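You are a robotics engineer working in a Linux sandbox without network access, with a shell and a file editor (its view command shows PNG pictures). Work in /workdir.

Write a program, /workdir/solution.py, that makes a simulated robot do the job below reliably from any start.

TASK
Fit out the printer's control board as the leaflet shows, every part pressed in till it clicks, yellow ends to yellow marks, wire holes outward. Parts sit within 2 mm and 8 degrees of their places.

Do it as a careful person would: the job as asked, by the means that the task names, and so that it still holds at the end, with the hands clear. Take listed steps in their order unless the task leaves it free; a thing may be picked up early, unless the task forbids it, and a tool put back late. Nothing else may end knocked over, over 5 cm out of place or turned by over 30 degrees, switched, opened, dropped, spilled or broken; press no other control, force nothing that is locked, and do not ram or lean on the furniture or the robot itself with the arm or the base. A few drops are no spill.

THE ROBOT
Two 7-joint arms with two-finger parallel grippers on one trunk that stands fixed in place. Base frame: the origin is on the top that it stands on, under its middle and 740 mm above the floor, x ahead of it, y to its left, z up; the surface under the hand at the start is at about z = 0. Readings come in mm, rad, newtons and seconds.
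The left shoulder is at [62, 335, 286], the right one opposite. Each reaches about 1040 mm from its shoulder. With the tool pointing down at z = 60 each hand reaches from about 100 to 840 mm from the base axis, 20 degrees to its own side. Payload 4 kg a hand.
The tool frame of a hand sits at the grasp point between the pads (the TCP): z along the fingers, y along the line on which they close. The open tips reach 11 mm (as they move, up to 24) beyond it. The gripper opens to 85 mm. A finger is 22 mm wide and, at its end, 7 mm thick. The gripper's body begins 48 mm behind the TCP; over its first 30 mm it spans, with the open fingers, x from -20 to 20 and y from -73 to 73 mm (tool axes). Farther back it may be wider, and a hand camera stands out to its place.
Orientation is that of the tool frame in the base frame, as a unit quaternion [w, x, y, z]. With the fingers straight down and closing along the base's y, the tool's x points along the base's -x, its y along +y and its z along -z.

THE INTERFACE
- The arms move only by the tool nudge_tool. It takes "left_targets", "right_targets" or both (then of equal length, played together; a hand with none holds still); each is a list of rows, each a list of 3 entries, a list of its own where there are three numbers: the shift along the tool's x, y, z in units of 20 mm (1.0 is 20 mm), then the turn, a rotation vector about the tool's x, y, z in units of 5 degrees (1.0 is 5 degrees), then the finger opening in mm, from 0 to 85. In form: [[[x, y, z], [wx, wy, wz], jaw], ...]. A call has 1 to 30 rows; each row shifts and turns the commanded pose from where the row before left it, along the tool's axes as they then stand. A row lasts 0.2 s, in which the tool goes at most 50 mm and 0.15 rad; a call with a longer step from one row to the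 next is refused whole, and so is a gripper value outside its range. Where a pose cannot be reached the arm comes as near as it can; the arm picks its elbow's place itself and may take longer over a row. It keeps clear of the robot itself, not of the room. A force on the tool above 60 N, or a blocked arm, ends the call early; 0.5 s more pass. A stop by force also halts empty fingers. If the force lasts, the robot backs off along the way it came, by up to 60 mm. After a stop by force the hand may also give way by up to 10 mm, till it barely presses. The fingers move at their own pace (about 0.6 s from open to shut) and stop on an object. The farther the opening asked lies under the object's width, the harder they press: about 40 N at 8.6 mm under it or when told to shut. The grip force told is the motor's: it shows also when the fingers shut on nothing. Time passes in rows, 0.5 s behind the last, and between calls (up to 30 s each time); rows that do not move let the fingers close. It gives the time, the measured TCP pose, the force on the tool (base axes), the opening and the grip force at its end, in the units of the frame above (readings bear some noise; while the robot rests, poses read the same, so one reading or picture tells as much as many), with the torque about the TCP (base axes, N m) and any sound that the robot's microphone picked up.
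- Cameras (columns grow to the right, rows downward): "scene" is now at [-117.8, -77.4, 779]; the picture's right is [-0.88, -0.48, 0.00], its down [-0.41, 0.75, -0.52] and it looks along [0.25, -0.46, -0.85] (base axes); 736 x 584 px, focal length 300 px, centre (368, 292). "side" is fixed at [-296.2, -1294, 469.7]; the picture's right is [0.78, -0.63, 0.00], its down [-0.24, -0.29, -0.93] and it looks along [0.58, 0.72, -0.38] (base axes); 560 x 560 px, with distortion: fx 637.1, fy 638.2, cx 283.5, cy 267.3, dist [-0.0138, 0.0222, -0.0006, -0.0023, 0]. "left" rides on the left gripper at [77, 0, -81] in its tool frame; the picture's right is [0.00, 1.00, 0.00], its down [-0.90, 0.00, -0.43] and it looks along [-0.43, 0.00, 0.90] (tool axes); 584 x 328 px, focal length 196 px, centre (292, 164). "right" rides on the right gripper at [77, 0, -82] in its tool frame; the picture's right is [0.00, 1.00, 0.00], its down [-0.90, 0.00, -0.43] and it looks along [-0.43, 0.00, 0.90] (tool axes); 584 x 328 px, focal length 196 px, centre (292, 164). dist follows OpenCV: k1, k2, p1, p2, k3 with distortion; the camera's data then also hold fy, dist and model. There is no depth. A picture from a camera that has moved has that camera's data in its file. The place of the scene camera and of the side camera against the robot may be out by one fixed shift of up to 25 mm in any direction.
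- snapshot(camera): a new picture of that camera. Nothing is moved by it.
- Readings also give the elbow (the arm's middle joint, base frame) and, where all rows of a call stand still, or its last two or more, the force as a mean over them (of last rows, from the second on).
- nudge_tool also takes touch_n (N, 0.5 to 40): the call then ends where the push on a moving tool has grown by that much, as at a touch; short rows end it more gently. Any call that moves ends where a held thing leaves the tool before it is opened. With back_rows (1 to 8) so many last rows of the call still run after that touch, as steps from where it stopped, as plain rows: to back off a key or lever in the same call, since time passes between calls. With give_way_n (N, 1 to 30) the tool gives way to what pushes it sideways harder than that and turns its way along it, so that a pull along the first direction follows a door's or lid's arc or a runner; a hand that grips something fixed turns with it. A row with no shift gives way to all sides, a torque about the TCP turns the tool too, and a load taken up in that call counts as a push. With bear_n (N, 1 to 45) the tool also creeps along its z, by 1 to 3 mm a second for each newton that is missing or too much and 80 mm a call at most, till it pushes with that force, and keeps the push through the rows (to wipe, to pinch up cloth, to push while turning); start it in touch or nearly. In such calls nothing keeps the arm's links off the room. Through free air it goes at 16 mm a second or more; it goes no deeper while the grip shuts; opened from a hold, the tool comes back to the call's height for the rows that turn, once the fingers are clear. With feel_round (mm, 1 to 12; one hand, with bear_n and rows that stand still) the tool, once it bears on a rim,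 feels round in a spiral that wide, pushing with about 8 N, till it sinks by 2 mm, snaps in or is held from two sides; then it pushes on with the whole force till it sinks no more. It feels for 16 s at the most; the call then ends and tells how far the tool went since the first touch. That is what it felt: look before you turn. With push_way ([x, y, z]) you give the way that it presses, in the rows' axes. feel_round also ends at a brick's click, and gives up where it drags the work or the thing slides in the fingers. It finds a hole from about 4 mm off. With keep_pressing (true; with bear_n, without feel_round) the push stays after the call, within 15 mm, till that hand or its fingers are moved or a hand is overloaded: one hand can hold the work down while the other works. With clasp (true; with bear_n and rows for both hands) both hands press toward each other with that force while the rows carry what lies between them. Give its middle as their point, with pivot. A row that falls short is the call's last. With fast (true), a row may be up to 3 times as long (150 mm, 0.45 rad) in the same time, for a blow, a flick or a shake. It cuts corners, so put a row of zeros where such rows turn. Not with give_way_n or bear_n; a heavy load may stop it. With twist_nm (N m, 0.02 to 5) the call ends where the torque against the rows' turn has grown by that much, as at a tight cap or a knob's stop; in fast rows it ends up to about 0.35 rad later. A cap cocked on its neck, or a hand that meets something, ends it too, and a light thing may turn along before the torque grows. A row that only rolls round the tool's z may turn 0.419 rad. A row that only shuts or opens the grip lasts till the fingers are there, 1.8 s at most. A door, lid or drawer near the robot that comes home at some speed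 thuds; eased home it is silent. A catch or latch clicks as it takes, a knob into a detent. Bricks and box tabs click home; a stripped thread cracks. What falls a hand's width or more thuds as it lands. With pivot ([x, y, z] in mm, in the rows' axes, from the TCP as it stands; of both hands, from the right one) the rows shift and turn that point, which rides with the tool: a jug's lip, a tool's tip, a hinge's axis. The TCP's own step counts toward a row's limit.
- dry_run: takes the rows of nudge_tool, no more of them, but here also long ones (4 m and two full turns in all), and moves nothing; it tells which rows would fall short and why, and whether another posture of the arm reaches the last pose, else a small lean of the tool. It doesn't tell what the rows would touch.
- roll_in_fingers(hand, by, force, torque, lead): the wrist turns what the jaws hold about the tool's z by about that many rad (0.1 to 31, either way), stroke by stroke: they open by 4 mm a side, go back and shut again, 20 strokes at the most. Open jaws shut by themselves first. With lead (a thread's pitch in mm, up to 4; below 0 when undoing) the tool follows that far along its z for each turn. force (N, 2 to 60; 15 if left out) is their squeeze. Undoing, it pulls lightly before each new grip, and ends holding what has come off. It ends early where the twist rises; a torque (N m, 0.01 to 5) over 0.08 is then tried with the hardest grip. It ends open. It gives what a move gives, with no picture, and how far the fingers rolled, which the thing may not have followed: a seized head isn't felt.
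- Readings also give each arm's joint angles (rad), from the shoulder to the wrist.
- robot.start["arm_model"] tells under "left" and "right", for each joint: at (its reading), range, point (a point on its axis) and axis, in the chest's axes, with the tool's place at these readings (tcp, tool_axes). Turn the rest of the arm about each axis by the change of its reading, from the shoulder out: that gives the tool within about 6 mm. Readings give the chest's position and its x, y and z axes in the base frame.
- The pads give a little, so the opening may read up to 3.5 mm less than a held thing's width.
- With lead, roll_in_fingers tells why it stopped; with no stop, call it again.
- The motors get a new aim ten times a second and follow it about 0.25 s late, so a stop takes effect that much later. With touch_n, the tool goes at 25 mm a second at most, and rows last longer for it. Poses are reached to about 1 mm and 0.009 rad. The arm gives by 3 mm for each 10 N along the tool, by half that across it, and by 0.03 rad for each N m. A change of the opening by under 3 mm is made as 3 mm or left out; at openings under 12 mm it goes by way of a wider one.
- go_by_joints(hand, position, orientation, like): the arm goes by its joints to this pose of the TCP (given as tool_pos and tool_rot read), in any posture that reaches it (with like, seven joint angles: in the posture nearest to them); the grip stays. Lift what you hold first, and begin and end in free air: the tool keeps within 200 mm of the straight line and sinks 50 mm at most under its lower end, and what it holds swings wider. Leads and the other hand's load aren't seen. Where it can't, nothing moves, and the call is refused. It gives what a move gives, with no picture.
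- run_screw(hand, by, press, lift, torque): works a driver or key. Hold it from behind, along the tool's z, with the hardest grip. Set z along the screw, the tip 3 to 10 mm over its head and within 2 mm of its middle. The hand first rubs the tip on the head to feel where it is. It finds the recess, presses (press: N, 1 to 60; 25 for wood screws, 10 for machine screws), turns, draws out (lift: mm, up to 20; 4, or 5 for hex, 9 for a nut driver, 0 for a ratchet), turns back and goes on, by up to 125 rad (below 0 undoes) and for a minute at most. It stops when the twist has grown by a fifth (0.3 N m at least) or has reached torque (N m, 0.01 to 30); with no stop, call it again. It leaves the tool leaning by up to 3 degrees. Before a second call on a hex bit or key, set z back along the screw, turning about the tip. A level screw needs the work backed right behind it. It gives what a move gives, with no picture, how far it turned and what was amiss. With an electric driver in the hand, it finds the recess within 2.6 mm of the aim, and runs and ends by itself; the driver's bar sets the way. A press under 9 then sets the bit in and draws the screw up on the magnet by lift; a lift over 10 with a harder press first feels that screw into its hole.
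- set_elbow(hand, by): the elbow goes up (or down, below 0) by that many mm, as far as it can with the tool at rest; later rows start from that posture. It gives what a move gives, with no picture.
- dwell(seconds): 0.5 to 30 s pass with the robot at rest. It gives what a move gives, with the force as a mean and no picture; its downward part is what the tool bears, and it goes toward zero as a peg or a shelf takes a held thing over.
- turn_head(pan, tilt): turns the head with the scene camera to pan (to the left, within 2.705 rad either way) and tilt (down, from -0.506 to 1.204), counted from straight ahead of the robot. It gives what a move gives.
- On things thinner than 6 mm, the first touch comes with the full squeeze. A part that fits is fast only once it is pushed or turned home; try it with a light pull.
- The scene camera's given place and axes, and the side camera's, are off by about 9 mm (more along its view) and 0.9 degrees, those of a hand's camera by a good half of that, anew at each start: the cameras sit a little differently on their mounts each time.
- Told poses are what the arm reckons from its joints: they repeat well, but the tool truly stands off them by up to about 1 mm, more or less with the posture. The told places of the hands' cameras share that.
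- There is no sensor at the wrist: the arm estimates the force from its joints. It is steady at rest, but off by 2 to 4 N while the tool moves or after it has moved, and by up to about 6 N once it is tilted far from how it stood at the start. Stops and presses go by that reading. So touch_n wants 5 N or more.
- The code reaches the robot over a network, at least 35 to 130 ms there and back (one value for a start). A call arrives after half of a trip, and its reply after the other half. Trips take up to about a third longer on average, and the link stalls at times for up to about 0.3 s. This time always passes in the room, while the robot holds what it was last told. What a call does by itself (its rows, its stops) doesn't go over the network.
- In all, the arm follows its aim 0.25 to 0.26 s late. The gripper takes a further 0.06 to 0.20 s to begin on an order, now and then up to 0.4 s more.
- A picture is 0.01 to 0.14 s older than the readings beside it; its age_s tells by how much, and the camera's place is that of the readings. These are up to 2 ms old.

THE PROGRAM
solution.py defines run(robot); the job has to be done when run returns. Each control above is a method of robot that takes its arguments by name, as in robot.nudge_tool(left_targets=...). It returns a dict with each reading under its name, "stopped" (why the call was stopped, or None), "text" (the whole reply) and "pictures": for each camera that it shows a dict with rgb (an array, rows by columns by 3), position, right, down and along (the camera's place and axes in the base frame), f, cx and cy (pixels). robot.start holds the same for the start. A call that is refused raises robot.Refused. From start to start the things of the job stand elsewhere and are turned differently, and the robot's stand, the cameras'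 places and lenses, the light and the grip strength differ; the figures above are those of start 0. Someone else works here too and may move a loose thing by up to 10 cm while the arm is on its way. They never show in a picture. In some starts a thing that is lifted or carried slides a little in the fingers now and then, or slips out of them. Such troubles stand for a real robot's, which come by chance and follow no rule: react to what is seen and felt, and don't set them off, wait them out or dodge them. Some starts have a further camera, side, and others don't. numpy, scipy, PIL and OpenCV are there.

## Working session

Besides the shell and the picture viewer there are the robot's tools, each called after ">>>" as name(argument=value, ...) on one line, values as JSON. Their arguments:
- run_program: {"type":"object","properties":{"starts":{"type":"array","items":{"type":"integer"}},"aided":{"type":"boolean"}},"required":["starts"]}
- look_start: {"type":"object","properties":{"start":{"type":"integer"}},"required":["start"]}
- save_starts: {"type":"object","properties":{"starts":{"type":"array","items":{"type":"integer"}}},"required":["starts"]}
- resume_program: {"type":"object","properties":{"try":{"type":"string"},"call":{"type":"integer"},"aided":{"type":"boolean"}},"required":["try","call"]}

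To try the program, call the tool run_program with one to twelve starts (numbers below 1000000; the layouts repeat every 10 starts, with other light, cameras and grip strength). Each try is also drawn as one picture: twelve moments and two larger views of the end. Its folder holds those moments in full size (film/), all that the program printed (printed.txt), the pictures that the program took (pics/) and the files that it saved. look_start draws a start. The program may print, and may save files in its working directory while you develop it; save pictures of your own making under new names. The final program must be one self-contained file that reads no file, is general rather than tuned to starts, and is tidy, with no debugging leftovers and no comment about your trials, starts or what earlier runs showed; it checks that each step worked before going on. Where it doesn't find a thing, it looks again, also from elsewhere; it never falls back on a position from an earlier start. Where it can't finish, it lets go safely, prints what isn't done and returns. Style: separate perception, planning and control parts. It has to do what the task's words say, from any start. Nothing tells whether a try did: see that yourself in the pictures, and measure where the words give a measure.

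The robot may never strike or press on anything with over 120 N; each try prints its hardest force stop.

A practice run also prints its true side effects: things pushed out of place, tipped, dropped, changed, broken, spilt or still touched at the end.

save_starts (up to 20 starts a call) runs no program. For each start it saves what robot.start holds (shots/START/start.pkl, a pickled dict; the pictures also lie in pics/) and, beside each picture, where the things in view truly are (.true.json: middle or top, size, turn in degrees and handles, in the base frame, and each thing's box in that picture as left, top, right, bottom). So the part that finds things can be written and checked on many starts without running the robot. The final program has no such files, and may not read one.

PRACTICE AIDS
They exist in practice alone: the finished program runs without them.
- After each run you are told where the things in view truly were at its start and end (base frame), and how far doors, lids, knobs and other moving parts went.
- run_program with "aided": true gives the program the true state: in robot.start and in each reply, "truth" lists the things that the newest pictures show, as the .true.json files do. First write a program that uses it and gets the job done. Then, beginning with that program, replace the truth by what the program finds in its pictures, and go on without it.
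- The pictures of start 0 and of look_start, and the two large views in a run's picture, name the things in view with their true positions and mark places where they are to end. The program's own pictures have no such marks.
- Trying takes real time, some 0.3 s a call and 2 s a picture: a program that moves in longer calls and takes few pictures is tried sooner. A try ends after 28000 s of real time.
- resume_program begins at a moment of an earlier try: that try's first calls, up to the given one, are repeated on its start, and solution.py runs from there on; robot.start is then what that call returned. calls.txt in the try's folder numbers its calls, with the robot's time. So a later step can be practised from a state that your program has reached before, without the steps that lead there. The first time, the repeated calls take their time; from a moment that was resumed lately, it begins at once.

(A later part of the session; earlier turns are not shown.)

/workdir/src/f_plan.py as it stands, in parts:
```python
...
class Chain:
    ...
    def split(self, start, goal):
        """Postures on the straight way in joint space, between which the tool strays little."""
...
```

>>> run_program(starts=[130,131,132,133,134,135,136,137,138,139,140,141])

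```text
start 130: the program ran to its end; ended at 1958 s after 1111 calls; force stops 0; side effects: none; picture: runs/042_start130/film.png
truly, at the start (base frame, mm): stepper driver middle [417.0, -192.0, 7.0], turned 49.0 degrees; stepper driver middle [424.0, -365.0, 7.0], turned 24.0 degrees; stepper driver middle [408.0, -408.0, 11.0], turned 83.0 degrees; stepper driver middle [322.0, -328.0, 11.0], turned 50.0 degrees; extruder driver middle [333.0, -113.0, 7.0], turned -85.0 degrees; blade fuse middle [375.0, -690.0, 3.0], turned 108.0 degrees; blade fuse middle [358.0, -498.0, 3.0], turned -17.0 degrees; blade fuse middle [182.0, -902.0, 3.0], turned -89.0 degrees; wide terminal block middle [367.0, -305.0, 7.0], turned -101.0 degrees; wide terminal block middle [89.0, -889.0, 7.0], turned 110.0 degrees; narrow terminal block middle [114.0, -608.0, 6.0], turned 147.0 degrees; narrow terminal block middle [347.0, -608.0, 6.0], turned 30.0 degrees; plug-in relay middle [92.0, -133.0, 8.0], turned -164.0 degrees; radio module middle [46.0, -510.0, 8.0], turned 140.0 degrees; fan bridge middle [383.0, -822.0, 16.0], turned -95.0 degrees; thing middle [555.0, -20.0, 83.0], turned 90.0 degrees
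truly, at the end (base frame, mm): stepper driver middle [281.0, -510.0, 40.0], turned -90.0 degrees; stepper driver middle [281.0, -420.0, 40.0], turned -90.0 degrees; stepper driver middle [281.0, -480.0, 40.0], turned -90.0 degrees; stepper driver middle [281.0, -450.0, 40.0], turned -90.0 degrees; extruder driver middle [281.0, -540.0, 40.0], turned -90.0 degrees; blade fuse middle [241.0, -402.0, 38.0], turned -90.0 degrees; blade fuse middle [241.0, -426.0, 38.0], turned -90.0 degrees; blade fuse middle [241.0, -450.0, 38.0], turned -90.0 degrees; wide terminal block middle [197.0, -458.0, 39.0], turned -90.0 degrees; wide terminal block middle [197.0, -414.0, 39.0], turned -90.0 degrees; narrow terminal block middle [197.0, -542.0, 39.0], turned -90.0 degrees; narrow terminal block middle [197.0, -502.0, 39.0], turned -91.0 degrees; radio module middle [241.0, -550.0, 36.0], turned -90.0 degrees; fan bridge middle [281.0, -480.0, 46.0], turned 90.0 degrees; parts holder middle [220.0, -720.0, 7.0], turned -90.0 degrees; fan guard middle [205.0, 580.0, 5.0], turned -90.0 degrees
Y: the stepper driver did not click in
Y: the stepper driver no longer lies as it was seen
E: the extruder driver did not click in
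15A: the 15 A fuse did not click in
POWER: the right hand lost its part
All parts are fitted.

start 131: the program ran to its end; ended at 1704 s after 957 calls; force stops 0; side effects: none; picture: runs/042_start131/film.png
truly, at the start (base frame, mm): stepper driver middle [218.0, -186.0, 7.0], turned -101.0 degrees; stepper driver middle [55.0, -91.0, 7.0], turned 119.0 degrees; stepper driver middle [431.0, -814.0, 11.0], turned -129.0 degrees; stepper driver middle [19.0, -624.0, 11.0], turned -20.0 degrees; extruder driver middle [345.0, -246.0, 7.0], turned 77.0 degrees; blade fuse middle [342.0, -751.0, 3.0], turned -54.0 degrees; blade fuse middle [256.0, -383.0, 3.0], turned 179.0 degrees; blade fuse middle [261.0, -810.0, 3.0], turned -93.0 degrees; wide terminal block middle [32.0, -414.0, 7.0], turned 93.0 degrees; wide terminal block middle [112.0, -662.0, 7.0], turned -99.0 degrees; narrow terminal block middle [5.0, -539.0, 6.0], turned 94.0 degrees; narrow terminal block middle [366.0, -820.0, 6.0], turned 19.0 degrees; plug-in relay middle [349.0, -496.0, 8.0], turned -48.0 degrees; radio module middle [46.0, -569.0, 8.0], turned 148.0 degrees; fan bridge middle [328.0, -625.0, 16.0], turned -87.0 degrees; thing middle [505.0, -70.0, 83.0], turned 90.0 degrees
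truly, at the end (base frame, mm): stepper driver middle [231.0, -530.0, 40.0], turned -90.0 degrees; stepper driver middle [231.0, -560.0, 40.0], turned -90.0 degrees; stepper driver middle [231.0, -470.0, 40.0], turned -90.0 degrees; stepper driver middle [231.0, -500.0, 40.0], turned -90.0 degrees; extruder driver middle [231.0, -590.0, 40.0], turned -90.0 degrees; blade fuse middle [191.0, -452.0, 38.0], turned -90.0 degrees; blade fuse middle [191.0, -476.0, 38.0], turned -90.0 degrees; blade fuse middle [191.0, -500.0, 38.0], turned -90.0 degrees; wide terminal block middle [147.0, -464.0, 39.0], turned -90.0 degrees; wide terminal block middle [147.0, -508.0, 39.0], turned -90.0 degrees; narrow terminal block middle [147.0, -592.0, 39.0], turned -90.0 degrees; narrow terminal block middle [147.0, -552.0, 39.0], turned -90.0 degrees; plug-in relay middle [189.0, -559.0, 40.0], turned 90.0 degrees; radio module middle [191.0, -600.0, 36.0], turned -90.0 degrees; fan bridge middle [231.0, -530.0, 46.0], turned 90.0 degrees; parts holder middle [170.0, -770.0, 7.0], turned -90.0 degrees
All parts are fitted.

start 132: the program ran to its end; ended at 2002 s after 1074 calls; force stops 0; side effects: none; picture: runs/042_start132/film.png
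truly, at the start (base frame, mm): stepper driver middle [373.0, -98.0, 7.0], turned 26.0 degrees; stepper driver middle [372.0, -69.0, 7.0], turned -14.0 degrees; stepper driver middle [130.0, -297.0, 11.0], turned -73.0 degrees; stepper driver middle [345.0, -282.0, 11.0], turned -130.0 degrees; extruder driver middle [126.0, 142.0, 7.0], turned 161.0 degrees; blade fuse middle [127.0, -42.0, 3.0], turned -173.0 degrees; wide terminal block middle [98.0, -122.0, 7.0], turned 68.0 degrees; wide terminal block middle [450.0, -563.0, 7.0], turned -34.0 degrees; narrow terminal block middle [389.0, -181.0, 6.0], turned 104.0 degrees; narrow terminal block middle [355.0, -655.0, 6.0], turned 152.0 degrees; plug-in relay middle [133.0, -190.0, 8.0], turned 79.0 degrees; radio module middle [160.0, -656.0, 8.0], turned 46.0 degrees; fan bridge middle [333.0, -499.0, 20.0], turned -90.0 degrees; leaflet middle [555.0, -187.0, 133.0], turned -100.0 degrees; parts holder middle [220.0, -40.0, 7.0], turned -90.0 degrees; thing middle [524.0, -720.0, 83.0], turned 90.0 degrees
truly, at the end (base frame, mm): stepper driver middle [281.0, -310.0, 40.0], turned -91.0 degrees; stepper driver middle [281.0, -280.0, 40.0], turned -90.0 degrees; stepper driver middle [281.0, -250.0, 40.0], turned -90.0 degrees; stepper driver middle [281.0, -220.0, 40.0], turned -90.0 degrees; extruder driver middle [281.0, -340.0, 40.0], turned -89.0 degrees; blade fuse middle [241.0, -202.0, 38.0], turned 90.0 degrees; blade fuse middle [241.0, -226.0, 38.0], turned 90.0 degrees; wide terminal block middle [197.0, -214.0, 39.0], turned -90.0 degrees; wide terminal block middle [197.0, -258.0, 39.0], turned -90.0 degrees; narrow terminal block middle [197.0, -342.0, 39.0], turned -90.0 degrees;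 narrow terminal block middle [197.0, -302.0, 39.0], turned -90.0 degrees; plug-in relay middle [239.0, -310.0, 39.0], turned -90.0 degrees; radio module middle [241.0, -350.0, 36.0], turned -90.0 degrees; fan bridge middle [281.0, -280.0, 46.0], turned 90.0 degrees; fan duct middle [305.0, 770.0, 7.0], turned -90.0 degrees; parts holder middle [220.0, -520.0, 7.0], turned -90.0 degrees
X: the stepper driver no longer lies as it was seen
All parts are fitted.

start 133: the program ran to its end; ended at 1936 s after 1043 calls; force stops 0; side effects: none; picture: runs/042_start133/film.png
truly, at the start (base frame, mm): stepper driver middle [65.0, -97.0, 7.0], turned 60.0 degrees; stepper driver middle [399.0, -196.0, 7.0], turned 65.0 degrees; stepper driver middle [349.0, -132.0, 11.0], turned 84.0 degrees; stepper driver middle [78.0, -144.0, 11.0], turned 159.0 degrees; extruder driver middle [100.0, 106.0, 7.0], turned -18.0 degrees; blade fuse middle [361.0, -349.0, 3.0], turned 127.0 degrees; blade fuse middle [337.0, -35.0, 3.0], turned 133.0 degrees; wide terminal block middle [222.0, -58.0, 10.0], turned 151.0 degrees; wide terminal block middle [299.0, -343.0, 7.0], turned -35.0 degrees; narrow terminal block middle [387.0, 7.0, 6.0], turned -88.0 degrees; narrow terminal block middle [354.0, -287.0, 6.0], turned -6.0 degrees; plug-in relay middle [106.0, -208.0, 8.0], turned 90.0 degrees; radio module middle [62.0, -198.0, 8.0], turned -70.0 degrees; fan bridge middle [319.0, -482.0, 16.0], turned 89.0 degrees; thing middle [524.0, -620.0, 83.0], turned 90.0 degrees; leaflet middle [538.0, -89.0, 133.0], turned -85.0 degrees
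truly, at the end (base frame, mm): stepper driver middle [281.0, -210.0, 40.0], turned -91.0 degrees; stepper driver middle [281.0, -150.0, 40.0], turned -90.0 degrees; stepper driver middle [281.0, -120.0, 40.0], turned -90.0 degrees; stepper driver middle [281.0, -180.0, 40.0], turned -91.0 degrees; extruder driver middle [281.0, -240.0, 40.0], turned -89.0 degrees; blade fuse middle [241.0, -102.0, 38.0], turned 90.0 degrees; blade fuse middle [241.0, -126.0, 38.0], turned 90.0 degrees; blade fuse middle [241.0, -150.0, 38.0], turned 90.0 degrees; wide terminal block middle [197.0, -158.0, 39.0], turned -90.0 degrees; wide terminal block middle [197.0, -114.0, 39.0], turned -90.0 degrees; narrow terminal block middle [197.0, -202.0, 39.0], turned -90.0 degrees; narrow terminal block middle [197.0, -242.0, 39.0], turned -90.0 degrees; plug-in relay middle [239.0, -210.0, 39.0], turned 91.0 degrees; radio module middle [241.0, -250.0, 37.0], turned -90.0 degrees; fan bridge middle [281.0, -180.0, 46.0], turned -90.0 degrees; broken fan middle [305.0, 600.0, 8.0], turned -102.0 degrees
All parts are fitted.

start 134: the program ran to its end; ended at 2130 s after 1130 calls; force stops 0; side effects: none; picture: runs/042_start134/film.png
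truly, at the start (base frame, mm): stepper driver middle [185.0, -63.0, 13.0], turned 72.0 degrees; stepper driver middle [289.0, 10.0, 7.0], turned 148.0 degrees; stepper driver middle [81.0, -32.0, 11.0], turned 149.0 degrees; stepper driver middle [316.0, -261.0, 15.0], turned 115.0 degrees; extruder driver middle [312.0, 124.0, 7.0], turned -70.0 degrees; blade fuse middle [351.0, -561.0, 3.0], turned -81.0 degrees; blade fuse middle [373.0, 136.0, 3.0], turned -115.0 degrees; blade fuse middle [220.0, -543.0, 3.0], turned -169.0 degrees; wide terminal block middle [360.0, -193.0, 7.0], turned -138.0 degrees; wide terminal block middle [172.0, -570.0, 7.0], turned 66.0 degrees; narrow terminal block middle [321.0, 200.0, 6.0], turned 175.0 degrees; narrow terminal block middle [362.0, -291.0, 6.0], turned 155.0 degrees; plug-in relay middle [103.0, 136.0, 8.0], turned -55.0 degrees; radio module middle [140.0, -112.0, 8.0], turned -90.0 degrees; fan bridge middle [360.0, -428.0, 16.0], turned 75.0 degrees; leaflet middle [498.0, -106.0, 133.0], turned -91.0 degrees
truly, at the end (base frame, mm): stepper driver middle [281.0, -210.0, 40.0], turned -90.0 degrees; stepper driver middle [281.0, -180.0, 40.0], turned -90.0 degrees; stepper driver middle [281.0, -150.0, 40.0], turned -90.0 degrees; stepper driver middle [281.0, -120.0, 40.0], turned -90.0 degrees; extruder driver middle [281.0, -240.0, 40.0], turned -91.0 degrees; blade fuse middle [241.0, -102.0, 38.0], turned 90.0 degrees; blade fuse middle [241.0, -126.0, 38.0], turned 90.0 degrees; blade fuse middle [242.0, -150.0, 38.0], turned 90.0 degrees; wide terminal block middle [197.0, -158.0, 39.0], turned -90.0 degrees; wide terminal block middle [197.0, -114.0, 39.0], turned -91.0 degrees; narrow terminal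 block middle [197.0, -202.0, 39.0], turned -90.0 degrees; narrow terminal block middle [197.0, -242.0, 39.0], turned -90.0 degrees; plug-in relay middle [239.0, -210.0, 39.0], turned 90.0 degrees; radio module middle [241.0, -250.0, 36.0], turned -91.0 degrees; fan bridge middle [281.0, -180.0, 46.0], turned 90.0 degrees; new fan middle [205.0, 600.0, 8.0], turned -82.0 degrees
Z1: the stepper driver did not click in
Y: the stepper driver no longer lies as it was seen
All parts are fitted.

start 135: the program ran to its end; ended at 2114 s after 1174 calls; force stops 0; side effects: none; picture: runs/042_start135/film.png
truly, at the start (base frame, mm): stepper driver middle [88.0, -97.0, 7.0], turned -170.0 degrees; stepper driver middle [141.0, -421.0, 15.0], turned 41.0 degrees; stepper driver middle [63.0, -581.0, 11.0], turned 127.0 degrees; stepper driver middle [39.0, -777.0, 11.0], turned -99.0 degrees; extruder driver middle [-13.0, -227.0, 7.0], turned 139.0 degrees; blade fuse middle [277.0, -384.0, 3.0], turned 17.0 degrees; blade fuse middle [27.0, -169.0, 3.0], turned 122.0 degrees; blade fuse middle [29.0, -821.0, 3.0], turned 142.0 degrees; wide terminal block middle [306.0, -585.0, 7.0], turned -86.0 degrees; wide terminal block middle [75.0, -702.0, 7.0], turned -127.0 degrees; narrow terminal block middle [-16.0, -365.0, 6.0], turned -20.0 degrees; narrow terminal block middle [269.0, -791.0, 6.0], turned 111.0 degrees; plug-in relay middle [320.0, -397.0, 8.0], turned 175.0 degrees; radio module middle [57.0, -513.0, 8.0], turned -116.0 degrees; fan bridge middle [320.0, -797.0, 16.0], turned 90.0 degrees; thing middle [505.0, -70.0, 83.0], turned 90.0 degrees
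truly, at the end (base frame, mm): stepper driver middle [231.0, -530.0, 40.0], turned -90.0 degrees; stepper driver middle [231.0, -560.0, 40.0], turned -90.0 degrees; stepper driver middle [231.0, -500.0, 40.0], turned -90.0 degrees; stepper driver middle [231.0, -470.0, 40.0], turned -90.0 degrees; blade fuse middle [191.0, -452.0, 38.0], turned -90.0 degrees; blade fuse middle [191.0, -476.0, 38.0], turned -90.0 degrees; blade fuse middle [191.0, -500.0, 38.0], turned -90.0 degrees; wide terminal block middle [147.0, -508.0, 39.0], turned -89.0 degrees; wide terminal block middle [147.0, -464.0, 39.0], turned -90.0 degrees; narrow terminal block middle [147.0, -592.0, 39.0], turned -90.0 degrees; narrow terminal block middle [147.0, -552.0, 39.0], turned -90.0 degrees; plug-in relay middle [189.0, -560.0, 39.0], turned -90.0 degrees; radio module middle [191.0, -600.0, 36.0], turned -90.0 degrees; fan bridge middle [231.0, -530.0, 46.0], turned 90.0 degrees; parts holder middle [170.0, -770.0, 7.0], turned -90.0 degrees; fan duct middle [255.0, 521.0, 7.0], turned -90.0 degrees
X: the stepper driver no longer lies as it was seen
RELAY: the relay did not click in
RELAY: the right hand lost its part
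RADIO: the radio module no longer lies as it was seen
All parts are fitted.

start 136: the program ran to its end; ended at 2116 s after 1182 calls; force stops 0; side effects: none; picture: runs/042_start136/film.png
truly, at the start (base frame, mm): stepper driver middle [239.0, -309.0, 7.0], turned 153.0 degrees; stepper driver middle [54.0, -410.0, 7.0], turned 51.0 degrees; stepper driver middle [52.0, -470.0, 11.0], turned 41.0 degrees; stepper driver middle [346.0, -506.0, 11.0], turned -74.0 degrees; extruder driver middle [272.0, -255.0, 7.0], turned -98.0 degrees; blade fuse middle [64.0, -521.0, 3.0], turned 17.0 degrees; blade fuse middle [306.0, -630.0, 3.0], turned 50.0 degrees; blade fuse middle [203.0, -652.0, 6.0], turned -70.0 degrees; wide terminal block middle [299.0, -418.0, 7.0], turned 137.0 degrees; wide terminal block middle [41.0, -746.0, 7.0], turned -100.0 degrees; narrow terminal block middle [4.0, -570.0, 6.0], turned -2.0 degrees; narrow terminal block middle [19.0, -667.0, 6.0], turned -91.0 degrees; plug-in relay middle [279.0, -490.0, 8.0], turned -84.0 degrees; radio module middle [270.0, -584.0, 12.0], turned 165.0 degrees; fan bridge middle [320.0, -752.0, 16.0], turned -85.0 degrees; thing middle [505.0, -70.0, 83.0], turned 90.0 degrees
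truly, at the end (base frame, mm): stepper driver middle [231.0, -530.0, 40.0], turned -90.0 degrees; stepper driver middle [231.0, -560.0, 40.0], turned -90.0 degrees; stepper driver middle [231.0, -470.0, 40.0], turned -90.0 degrees; stepper driver middle [231.0, -500.0, 40.0], turned -90.0 degrees; extruder driver middle [231.0, -590.0, 40.0], turned -90.0 degrees; blade fuse middle [191.0, -452.0, 38.0], turned -90.0 degrees; blade fuse middle [191.0, -476.0, 38.0], turned -90.0 degrees; blade fuse middle [191.0, -500.0, 38.0], turned -90.0 degrees; wide terminal block middle [147.0, -464.0, 39.0], turned -90.0 degrees; wide terminal block middle [147.0, -508.0, 39.0], turned -90.0 degrees; narrow terminal block middle [147.0, -592.0, 39.0], turned -90.0 degrees; narrow terminal block middle [147.0, -552.0, 39.0], turned -90.0 degrees; plug-in relay middle [189.0, -560.0, 39.0], turned -89.0 degrees; radio module middle [191.0, -600.0, 36.0], turned -90.0 degrees; fan bridge middle [231.0, -530.0, 46.0], turned 90.0 degrees; parts holder middle [170.0, -770.0, 7.0], turned -90.0 degrees
Y: the stepper driver did not click in
Z1: the fingers did not close rightly on the stepper driver
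RELAY: the relay did not click in
All parts are fitted.

start 137: the program ran to its end; ended at 1791 s after 991 calls; force stops 0; side effects: none; picture: runs/042_start137/film.png
truly, at the start (base frame, mm): stepper driver middle [106.0, 161.0, 7.0], turned -85.0 degrees; stepper driver middle [398.0, 40.0, 7.0], turned 85.0 degrees; stepper driver middle [326.0, -113.0, 11.0], turned 131.0 degrees; stepper driver middle [439.0, -415.0, 11.0], turned -122.0 degrees; extruder driver middle [109.0, 2.0, 7.0], turned 119.0 degrees; blade fuse middle [298.0, -466.0, 3.0], turned 92.0 degrees; blade fuse middle [147.0, -167.0, 3.0], turned -135.0 degrees; blade fuse middle [375.0, -451.0, 3.0], turned 93.0 degrees; wide terminal block middle [394.0, -123.0, 7.0], turned -136.0 degrees; wide terminal block middle [105.0, -210.0, 7.0], turned 154.0 degrees; narrow terminal block middle [329.0, 102.0, 6.0], turned -55.0 degrees; narrow terminal block middle [355.0, -174.0, 6.0], turned -107.0 degrees; plug-in relay middle [93.0, 45.0, 8.0], turned -19.0 degrees; radio module middle [389.0, -334.0, 8.0], turned -31.0 degrees; fan bridge middle [43.0, -482.0, 16.0], turned -93.0 degrees; leaflet middle [549.0, -145.0, 133.0], turned -96.0 degrees
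truly, at the end (base frame, mm): stepper driver middle [281.0, -210.0, 40.0], turned -90.0 degrees; stepper driver middle [281.0, -180.0, 40.0], turned -91.0 degrees; stepper driver middle [281.0, -120.0, 40.0], turned -90.0 degrees; stepper driver middle [281.0, -150.0, 40.0], turned -90.0 degrees; extruder driver middle [281.0, -240.0, 40.0], turned -90.0 degrees; blade fuse middle [241.0, -102.0, 38.0], turned 90.0 degrees; blade fuse middle [241.0, -126.0, 38.0], turned 90.0 degrees; blade fuse middle [241.0, -150.0, 38.0], turned 90.0 degrees; wide terminal block middle [197.0, -114.0, 39.0], turned -90.0 degrees; wide terminal block middle [197.0, -158.0, 39.0], turned -90.0 degrees; narrow terminal block middle [197.0, -202.0, 39.0], turned -90.0 degrees; narrow terminal block middle [197.0, -242.0, 39.0], turned -90.0 degrees; plug-in relay middle [239.0, -210.0, 39.0], turned 91.0 degrees; radio module middle [241.0, -250.0, 36.0], turned -90.0 degrees; fan bridge middle [281.0, -180.0, 46.0], turned -90.0 degrees; new fan middle [205.0, 600.0, 8.0], turned -82.0 degrees
All parts are fitted.

start 138: the program ran to its end; ended at 2466 s after 1278 calls; force stops 0; side effects: none; picture: runs/042_start138/film.png
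truly, at the start (base frame, mm): stepper driver middle [355.0, -41.0, 7.0], turned 164.0 degrees; stepper driver middle [134.0, -71.0, 7.0], turned 16.0 degrees; stepper driver middle [207.0, -310.0, 11.0], turned -170.0 degrees; stepper driver middle [117.0, -147.0, 11.0], turned -22.0 degrees; extruder driver middle [112.0, -222.0, 7.0], turned -85.0 degrees; blade fuse middle [380.0, -485.0, 3.0], turned 90.0 degrees; blade fuse middle [303.0, -69.0, 11.0], turned 176.0 degrees; blade fuse middle [350.0, -167.0, 3.0], turned 79.0 degrees; wide terminal block middle [405.0, -190.0, 7.0], turned -110.0 degrees; wide terminal block middle [396.0, -340.0, 7.0], turned -104.0 degrees; narrow terminal block middle [129.0, -265.0, 6.0], turned -10.0 degrees; narrow terminal block middle [141.0, -385.0, 6.0], turned -74.0 degrees; plug-in relay middle [131.0, 171.0, 8.0], turned 29.0 degrees; radio module middle [337.0, -287.0, 8.0], turned 90.0 degrees; fan bridge middle [307.0, -430.0, 20.0], turned -85.0 degrees; thing middle [525.0, -620.0, 83.0], turned 90.0 degrees
truly, at the end (base frame, mm): stepper driver middle [281.0, -180.0, 40.0], turned -90.0 degrees; stepper driver middle [281.0, -210.0, 40.0], turned -91.0 degrees; stepper driver middle [281.0, -150.0, 40.0], turned -90.0 degrees; stepper driver middle [281.0, -120.0, 40.0], turned -90.0 degrees; extruder driver middle [281.0, -240.0, 40.0], turned -90.0 degrees; blade fuse middle [241.0, -102.0, 38.0], turned 90.0 degrees; blade fuse middle [241.0, -126.0, 38.0], turned 90.0 degrees; blade fuse middle [241.0, -150.0, 38.0], turned 90.0 degrees; wide terminal block middle [197.0, -158.0, 39.0], turned -90.0 degrees; wide terminal block middle [197.0, -114.0, 39.0], turned -90.0 degrees; narrow terminal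 block middle [197.0, -202.0, 39.0], turned -90.0 degrees; narrow terminal block middle [197.0, -242.0, 39.0], turned -90.0 degrees; plug-in relay middle [239.0, -210.0, 39.0], turned -89.0 degrees; radio module middle [241.0, -250.0, 36.0], turned -90.0 degrees; fan bridge middle [281.0, -180.0, 46.0], turned 90.0 degrees; new fan middle [205.0, 600.0, 8.0], turned -82.0 degrees
E: the extruder driver did not click in
RADIO: the radio module did not click in
RADIO: the radio module did not click in
All parts are fitted.

start 139: the program ran to its end; ended at 2003 s after 1091 calls; force stops 0; side effects: none; picture: runs/042_start139/film.png
truly, at the start (base frame, mm): stepper driver middle [336.0, -83.0, 7.0], turned -161.0 degrees; stepper driver middle [62.0, -26.0, 7.0], turned -135.0 degrees; stepper driver middle [395.0, -118.0, 11.0], turned 44.0 degrees; stepper driver middle [329.0, -255.0, 11.0], turned -117.0 degrees; extruder driver middle [151.0, -114.0, 7.0], turned 76.0 degrees; blade fuse middle [251.0, -604.0, 3.0], turned -84.0 degrees; blade fuse middle [347.0, 13.0, 3.0], turned 165.0 degrees; blade fuse middle [44.0, -252.0, 3.0], turned -162.0 degrees; wide terminal block middle [334.0, 141.0, 7.0], turned -4.0 degrees; wide terminal block middle [385.0, -252.0, 7.0], turned 122.0 degrees; narrow terminal block middle [306.0, 75.0, 6.0], turned 87.0 degrees; narrow terminal block middle [358.0, -185.0, 6.0], turned 154.0 degrees; plug-in relay middle [141.0, 207.0, 8.0], turned 74.0 degrees; radio module middle [243.0, -350.0, 16.0], turned 89.0 degrees; fan bridge middle [371.0, -547.0, 16.0], turned -72.0 degrees; thing middle [525.0, -620.0, 83.0], turned 90.0 degrees
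truly, at the end (base frame, mm): stepper driver middle [281.0, -150.0, 40.0], turned -89.0 degrees; stepper driver middle [281.0, -210.0, 40.0], turned -90.0 degrees; stepper driver middle [281.0, -120.0, 40.0], turned -90.0 degrees; stepper driver middle [281.0, -180.0, 40.0], turned -89.0 degrees; extruder driver middle [281.0, -240.0, 40.0], turned -89.0 degrees; blade fuse middle [241.0, -102.0, 38.0], turned 90.0 degrees; blade fuse middle [241.0, -126.0, 38.0], turned 90.0 degrees; blade fuse middle [241.0, -150.0, 38.0], turned 90.0 degrees; wide terminal block middle [197.0, -114.0, 39.0], turned -90.0 degrees; wide terminal block middle [197.0, -158.0, 39.0], turned -90.0 degrees; narrow terminal block middle [197.0, -202.0, 39.0], turned -90.0 degrees; narrow terminal block middle [197.0, -242.0, 39.0], turned -89.0 degrees; plug-in relay middle [239.0, -210.0, 39.0], turned 91.0 degrees; radio module middle [241.0, -250.0, 36.0], turned -90.0 degrees; fan bridge middle [281.0, -180.0, 46.0], turned -90.0 degrees; new fan middle [205.0, 600.0, 8.0], turned -82.0 degrees
E: the extruder driver no longer lies as it was seen
All parts are fitted.

start 140: the program ran to its end; ended at 1759 s after 1010 calls; force stops 0; side effects: none; picture: runs/042_start140/film.png
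truly, at the start (base frame, mm): stepper driver middle [417.0, -192.0, 7.0], turned 49.0 degrees; stepper driver middle [424.0, -365.0, 7.0], turned 24.0 degrees; stepper driver middle [408.0, -408.0, 11.0], turned 83.0 degrees; stepper driver middle [322.0, -328.0, 11.0], turned 50.0 degrees; extruder driver middle [333.0, -113.0, 7.0], turned -85.0 degrees; blade fuse middle [375.0, -690.0, 3.0], turned 108.0 degrees; blade fuse middle [358.0, -498.0, 3.0], turned -17.0 degrees; blade fuse middle [182.0, -902.0, 3.0], turned -89.0 degrees; wide terminal block middle [367.0, -305.0, 7.0], turned -101.0 degrees; wide terminal block middle [89.0, -889.0, 7.0], turned 110.0 degrees; narrow terminal block middle [114.0, -608.0, 6.0], turned 147.0 degrees; narrow terminal block middle [347.0, -608.0, 6.0], turned 30.0 degrees; plug-in relay middle [92.0, -133.0, 8.0], turned -164.0 degrees; radio module middle [46.0, -510.0, 8.0], turned 140.0 degrees; fan bridge middle [383.0, -822.0, 16.0], turned -95.0 degrees; thing middle [555.0, -20.0, 83.0], turned 90.0 degrees
truly, at the end (base frame, mm): stepper driver middle [281.0, -480.0, 40.0], turned -90.0 degrees; stepper driver middle [281.0, -420.0, 40.0], turned -90.0 degrees; stepper driver middle [281.0, -450.0, 40.0], turned -89.0 degrees; stepper driver middle [281.0, -510.0, 40.0], turned -90.0 degrees; extruder driver middle [281.0, -540.0, 40.0], turned -90.0 degrees; blade fuse middle [241.0, -402.0, 38.0], turned -90.0 degrees; blade fuse middle [241.0, -426.0, 38.0], turned -90.0 degrees; blade fuse middle [241.0, -450.0, 38.0], turned -90.0 degrees; wide terminal block middle [197.0, -414.0, 39.0], turned -89.0 degrees; wide terminal block middle [197.0, -458.0, 39.0], turned -90.0 degrees; narrow terminal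 block middle [197.0, -502.0, 39.0], turned -89.0 degrees; narrow terminal block middle [197.0, -542.0, 39.0], turned -91.0 degrees; plug-in relay middle [239.0, -510.0, 39.0], turned -89.0 degrees; radio module middle [241.0, -550.0, 36.0], turned -90.0 degrees; fan bridge middle [281.0, -480.0, 46.0], turned -90.0 degrees; parts holder middle [220.0, -720.0, 7.0], turned -90.0 degrees
Z1: the right hand lost its part
All parts are fitted.

start 141: the program ran to its end; ended at 2245 s after 1183 calls; force stops 0; side effects: none; picture: runs/042_start141/film.png
truly, at the start (base frame, mm): stepper driver middle [218.0, -186.0, 7.0], turned -101.0 degrees; stepper driver middle [55.0, -91.0, 7.0], turned 119.0 degrees; stepper driver middle [431.0, -814.0, 11.0], turned -129.0 degrees; stepper driver middle [19.0, -624.0, 11.0], turned -20.0 degrees; extruder driver middle [345.0, -246.0, 7.0], turned 77.0 degrees; blade fuse middle [342.0, -751.0, 3.0], turned -54.0 degrees; blade fuse middle [256.0, -383.0, 3.0], turned 179.0 degrees; blade fuse middle [261.0, -810.0, 3.0], turned -93.0 degrees; wide terminal block middle [32.0, -414.0, 7.0], turned 93.0 degrees; wide terminal block middle [112.0, -662.0, 7.0], turned -99.0 degrees; narrow terminal block middle [5.0, -539.0, 6.0], turned 94.0 degrees; narrow terminal block middle [366.0, -820.0, 6.0], turned 19.0 degrees; plug-in relay middle [349.0, -496.0, 8.0], turned -48.0 degrees; radio module middle [46.0, -569.0, 8.0], turned 148.0 degrees; fan bridge middle [328.0, -625.0, 16.0], turned -87.0 degrees; thing middle [505.0, -70.0, 83.0], turned 90.0 degrees
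truly, at the end (base frame, mm): stepper driver middle [231.0, -470.0, 40.0], turned -90.0 degrees; stepper driver middle [231.0, -530.0, 40.0], turned -90.0 degrees; stepper driver middle [231.0, -560.0, 40.0], turned -90.0 degrees; stepper driver middle [231.0, -500.0, 40.0], turned -90.0 degrees; extruder driver middle [231.0, -590.0, 40.0], turned -90.0 degrees; blade fuse middle [191.0, -452.0, 38.0], turned -90.0 degrees; blade fuse middle [191.0, -476.0, 38.0], turned -90.0 degrees; blade fuse middle [191.0, -500.0, 38.0], turned -90.0 degrees; wide terminal block middle [147.0, -464.0, 39.0], turned -89.0 degrees; wide terminal block middle [147.0, -508.0, 39.0], turned -90.0 degrees; narrow terminal block middle [147.0, -552.0, 39.0], turned -90.0 degrees; narrow terminal block middle [147.0, -592.0, 39.0], turned -91.0 degrees; plug-in relay middle [189.0, -560.0, 39.0], turned -90.0 degrees; radio module middle [191.0, -600.0, 36.0], turned -90.0 degrees; fan bridge middle [231.0, -530.0, 46.0], turned 90.0 degrees; parts holder middle [170.0, -770.0, 7.0], turned -90.0 degrees
X: the right hand lost its part
All parts are fitted.
```

```bash
cd /workdir; ls; ls runs | tail -20; wc -l solution.py; cmp solution.py dev/solution_042.py && echo same; ls runs/042_start130 runs/042_start130/film
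```

```text
__pycache__
build.sh
dev
kin0.py
listtruth.py
mont.py
pics
runs
shots
solution.py
src
start0
041_start115
041_start116
041_start117
041_start118
041_start119
041_start120
041_start121
041_start129
042_start130
042_start131
042_start132
042_start133
042_start134
042_start135
042_start136
042_start137
042_start138
042_start139
042_start140
042_start141
3534 solution.py
same
runs/042_start130:
calls.txt
film
film.png
pics
printed.txt
solution.py

runs/042_start130/film:
00_0s.png
01_59s.png
02_102s.png
03_200s.png
04_313s.png
05_442s.png
06_684s.png
07_893s.png
08_1103s.png
09_1359s.png
10_1592s.png
11_1958s.png
```

View /workdir/runs/042_start130/film.png

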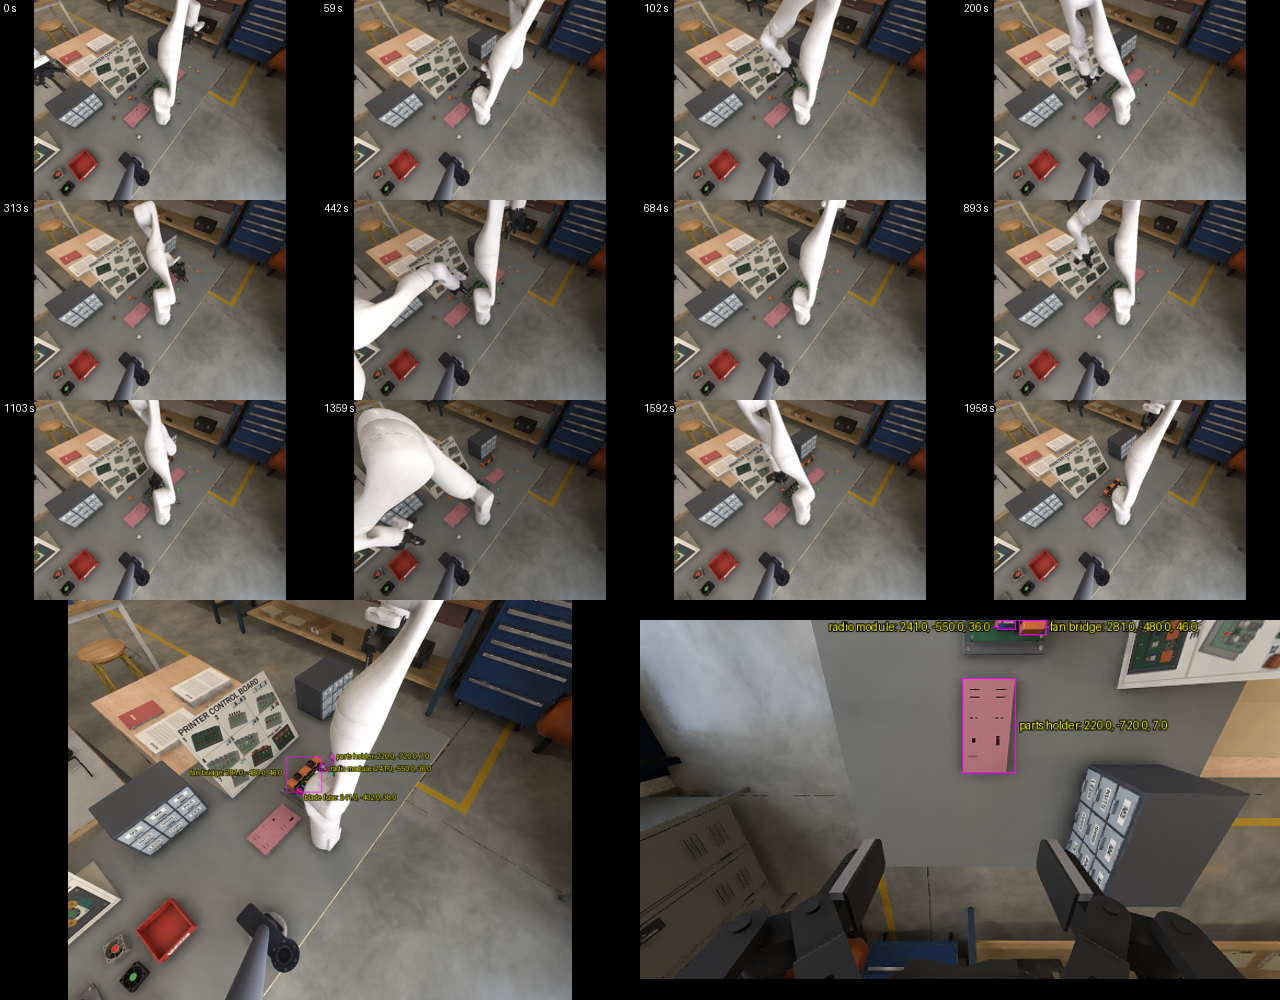

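```bash
cd /workdir; cat runs/042_start130/printed.txt | tail -40; ls runs/042_start130/pics | tail -12; cat dev/vp.py
```

```text
Y: the stepper driver did not click in
Y: the stepper driver no longer lies as it was seen
E: the extruder driver did not click in
15A: the 15 A fuse did not click in
POWER: the right hand lost its part
All parts are fitted.
972_right.json
972_right.png
985_right.json
985_right.png
987_right.json
987_right.png
989_right.json
989_right.png
996_right.json
996_right.png
998_right.json
998_right.png
# vp.py 32.40 a,b,c cols scale : tiles the framework's pictures by call number
import sys,glob,cv2,numpy as np
r,s=sys.argv[1].split('.');d=glob.glob(f'/workdir/runs/{int(r):03d}_start{s}')[0]
cols=int(sys.argv[3]) if len(sys.argv)>3 else 3;sc=float(sys.argv[4]) if len(sys.argv)>4 else 1
ims=[]
for n in sys.argv[2].split(','):
    f=glob.glob(f'{d}/pics/{int(n):03d}_*.png')[0];im=cv2.resize(cv2.imread(f),None,fx=sc,fy=sc,interpolation=cv2.INTER_AREA if sc<1 else cv2.INTER_CUBIC)
    cv2.putText(im,n,(4,16),0,0.55,(0,255,255),2);ims.append(im)
while len(ims)%cols: ims.append(ims[0]*0)
cv2.imwrite('/workdir/pics/m.png',np.vstack([np.hstack(ims[i:i+cols]) for i in range(0,len(ims),cols)]))
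```

```bash
cd /workdir; for s in 130 131 132 135; do echo == $s; ls runs/042_start$s/pics | grep png | sort -n | tail -8 | tr '\n' ' '; echo; tail -12 runs/042_start$s/calls.txt | cut -c1-160; done
```

```text
== 130
1137_right.png 1144_right.png 1146_right.png 1152_right.png 1155_right.png 1157_right.png 1171_right.png 1173_right.png 
1100 1941.0 s nudge_tool
1101 1941.8 s nudge_tool
1102 1942.7 s nudge_tool
1103 1944.5 s nudge_tool
1104 1946.2 s nudge_tool
1105 1947.0 s nudge_tool
1106 1948.4 s nudge_tool
1107 1949.5 s nudge_tool
1108 1949.7 s snapshot
1109 1951.5 s nudge_tool
1110 1951.7 s snapshot
1111 1957.9 s go_by_joints
== 131
976_right.png 983_right.png 985_right.png 992_right.png 995_right.png 997_right.png 1011_right.png 1014_right.png 
946 1680.6 s nudge_tool
947 1682.2 s nudge_tool
948 1683.1 s nudge_tool
949 1684.4 s nudge_tool
950 1685.4 s nudge_tool
951 1685.4 s snapshot
952 1689.0 s go_by_joints
953 1689.8 s nudge_tool
954 1689.8 s snapshot
955 1700.2 s nudge_tool
956 1703.4 s go_by_joints
957 1704.2 s nudge_tool
== 132
1094_right.png 1099_right.png 1101_right.png 1109_right.png 1112_right.png 1114_right.png 1128_right.png 1132_right.png 
1062 1975.9 s nudge_tool
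1063 1977.3 s nudge_tool
1064 1978.7 s nudge_tool
1065 1978.8 s snapshot
1066 1983.1 s go_by_joints
1067 1987.3 s go_by_joints
1068 1988.0 s nudge_tool
1069 1988.1 s snapshot
1070 1997.1 s nudge_tool
1071 1997.9 s nudge_tool
1072 2000.8 s go_by_joints
1073 2001.6 s nudge_tool
== 135
1199_right.png 1206_right.png 1208_right.png 1215_right.png 1219_right.png 1221_right.png 1235_right.png 1237_right.png 
1163 2087.5 s nudge_tool
1164 2088.3 s nudge_tool
1165 2090.2 s nudge_tool
1166 2091.8 s nudge_tool
1167 2092.7 s nudge_tool
1168 2094.2 s nudge_tool
1169 2095.2 s nudge_tool
1170 2095.3 s snapshot
1171 2099.8 s go_by_joints
1172 2099.9 s snapshot
1173 2113.2 s go_by_joints
1174 2114.1 s nudge_tool
```

```bash
cd /workdir; python3 - <<'E'
import cv2,numpy as np
L={130:(1171,1173),131:(1011,1014),132:(1128,1132),135:(1235,1237)}
rows=[]
for s,ns in L.items():
    r=[]
    for n in ns:
        im=cv2.imread(f'runs/042_start{s}/pics/{n}_right.png')
        im=cv2.resize(im,None,fx=1.3,fy=1.3,interpolation=cv2.INTER_CUBIC)
        cv2.putText(im,f'{s}/{n}',(4,18),0,0.6,(0,255,255),2);r.append(im)
    rows.append(np.hstack(r))
cv2.imwrite('pics/m.png',np.vstack(rows))
E
```

```text
(no output)
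```

View /workdir/pics/m.png

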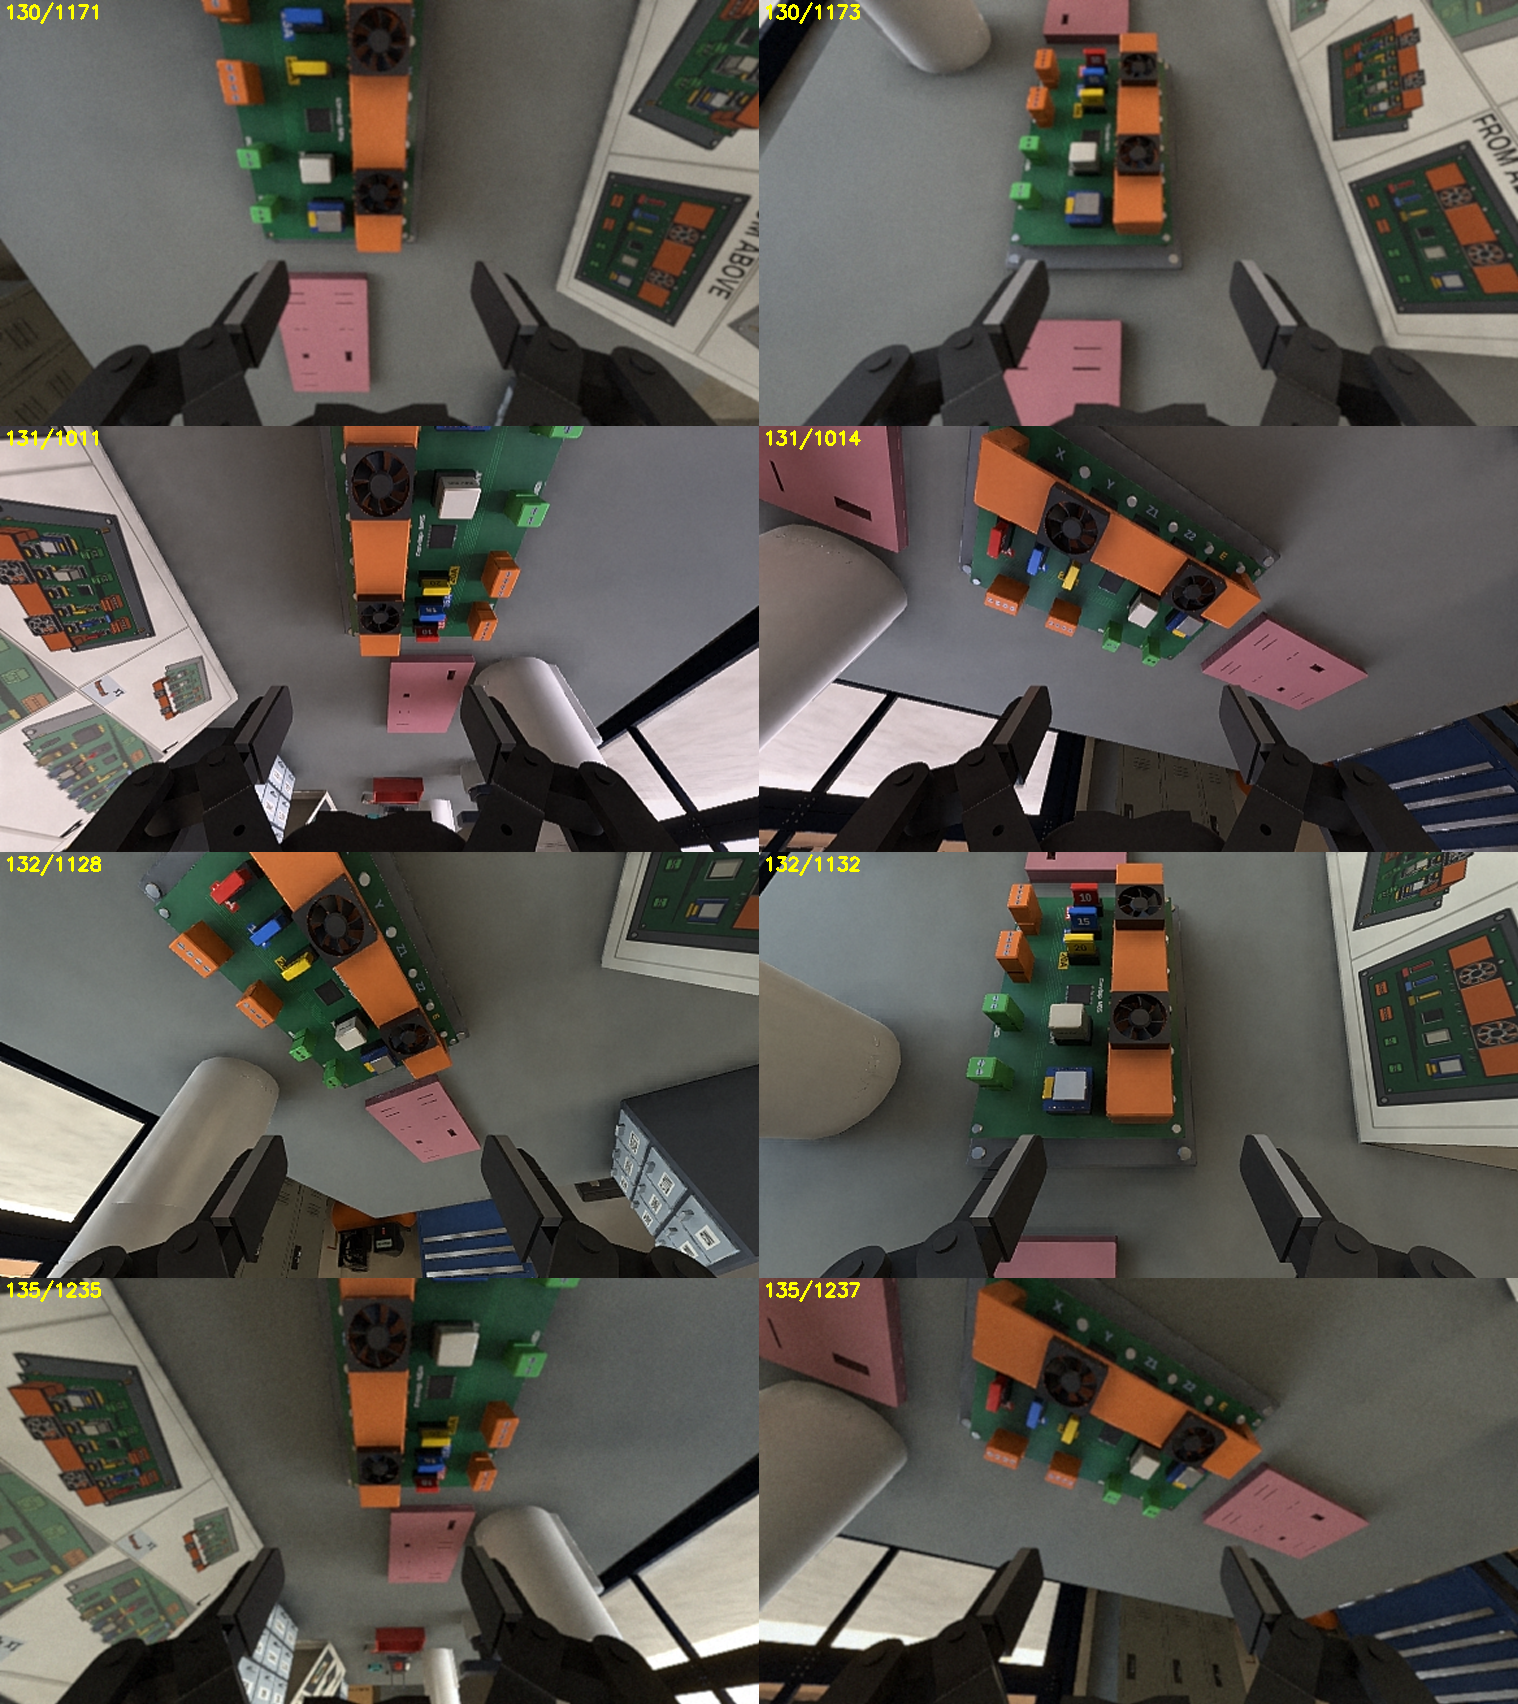

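```bash
cd /workdir; ls runs/042_start135/pics | grep png | sort -n | tail -40 | tr '\n' ' '; echo; python3 - <<'E'
import cv2,numpy as np,glob,os
fs=sorted(glob.glob('runs/042_start135/pics/*.png'),key=lambda f:int(os.path.basename(f).split('_')[0]))[-26:-2]
ims=[]
for f in fs:
    im=cv2.imread(f); im=cv2.resize(im,(438,246),interpolation=cv2.INTER_AREA)
    cv2.putText(im,os.path.basename(f),(4,16),0,0.5,(0,255,255),2);ims.append(im)
cv2.imwrite('pics/m.png',np.vstack([np.hstack(ims[i:i+4]) for i in range(0,24,4)]))
E
```

```text
1033_right.png 1035_right.png 1049_right.png 1051_right.png 1053_right.png 1059_right.png 1061_right.png 1068_right.png 1071_right.png 1073_right.png 1089_right.png 1091_right.png 1093_right.png 1099_right.png 1101_right.png 1109_right.png 1112_right.png 1114_right.png 1133_right.png 1137_right.png 1140_right.png 1142_right.png 1148_right.png 1153_right.png 1155_right.png 1165_right.png 1167_right.png 1176_right.png 1180_right.png 1185_right.png 1187_right.png 1195_right.png 1199_right.png 1206_right.png 1208_right.png 1215_right.png 1219_right.png 1221_right.png 1235_right.png 1237_right.png 
```

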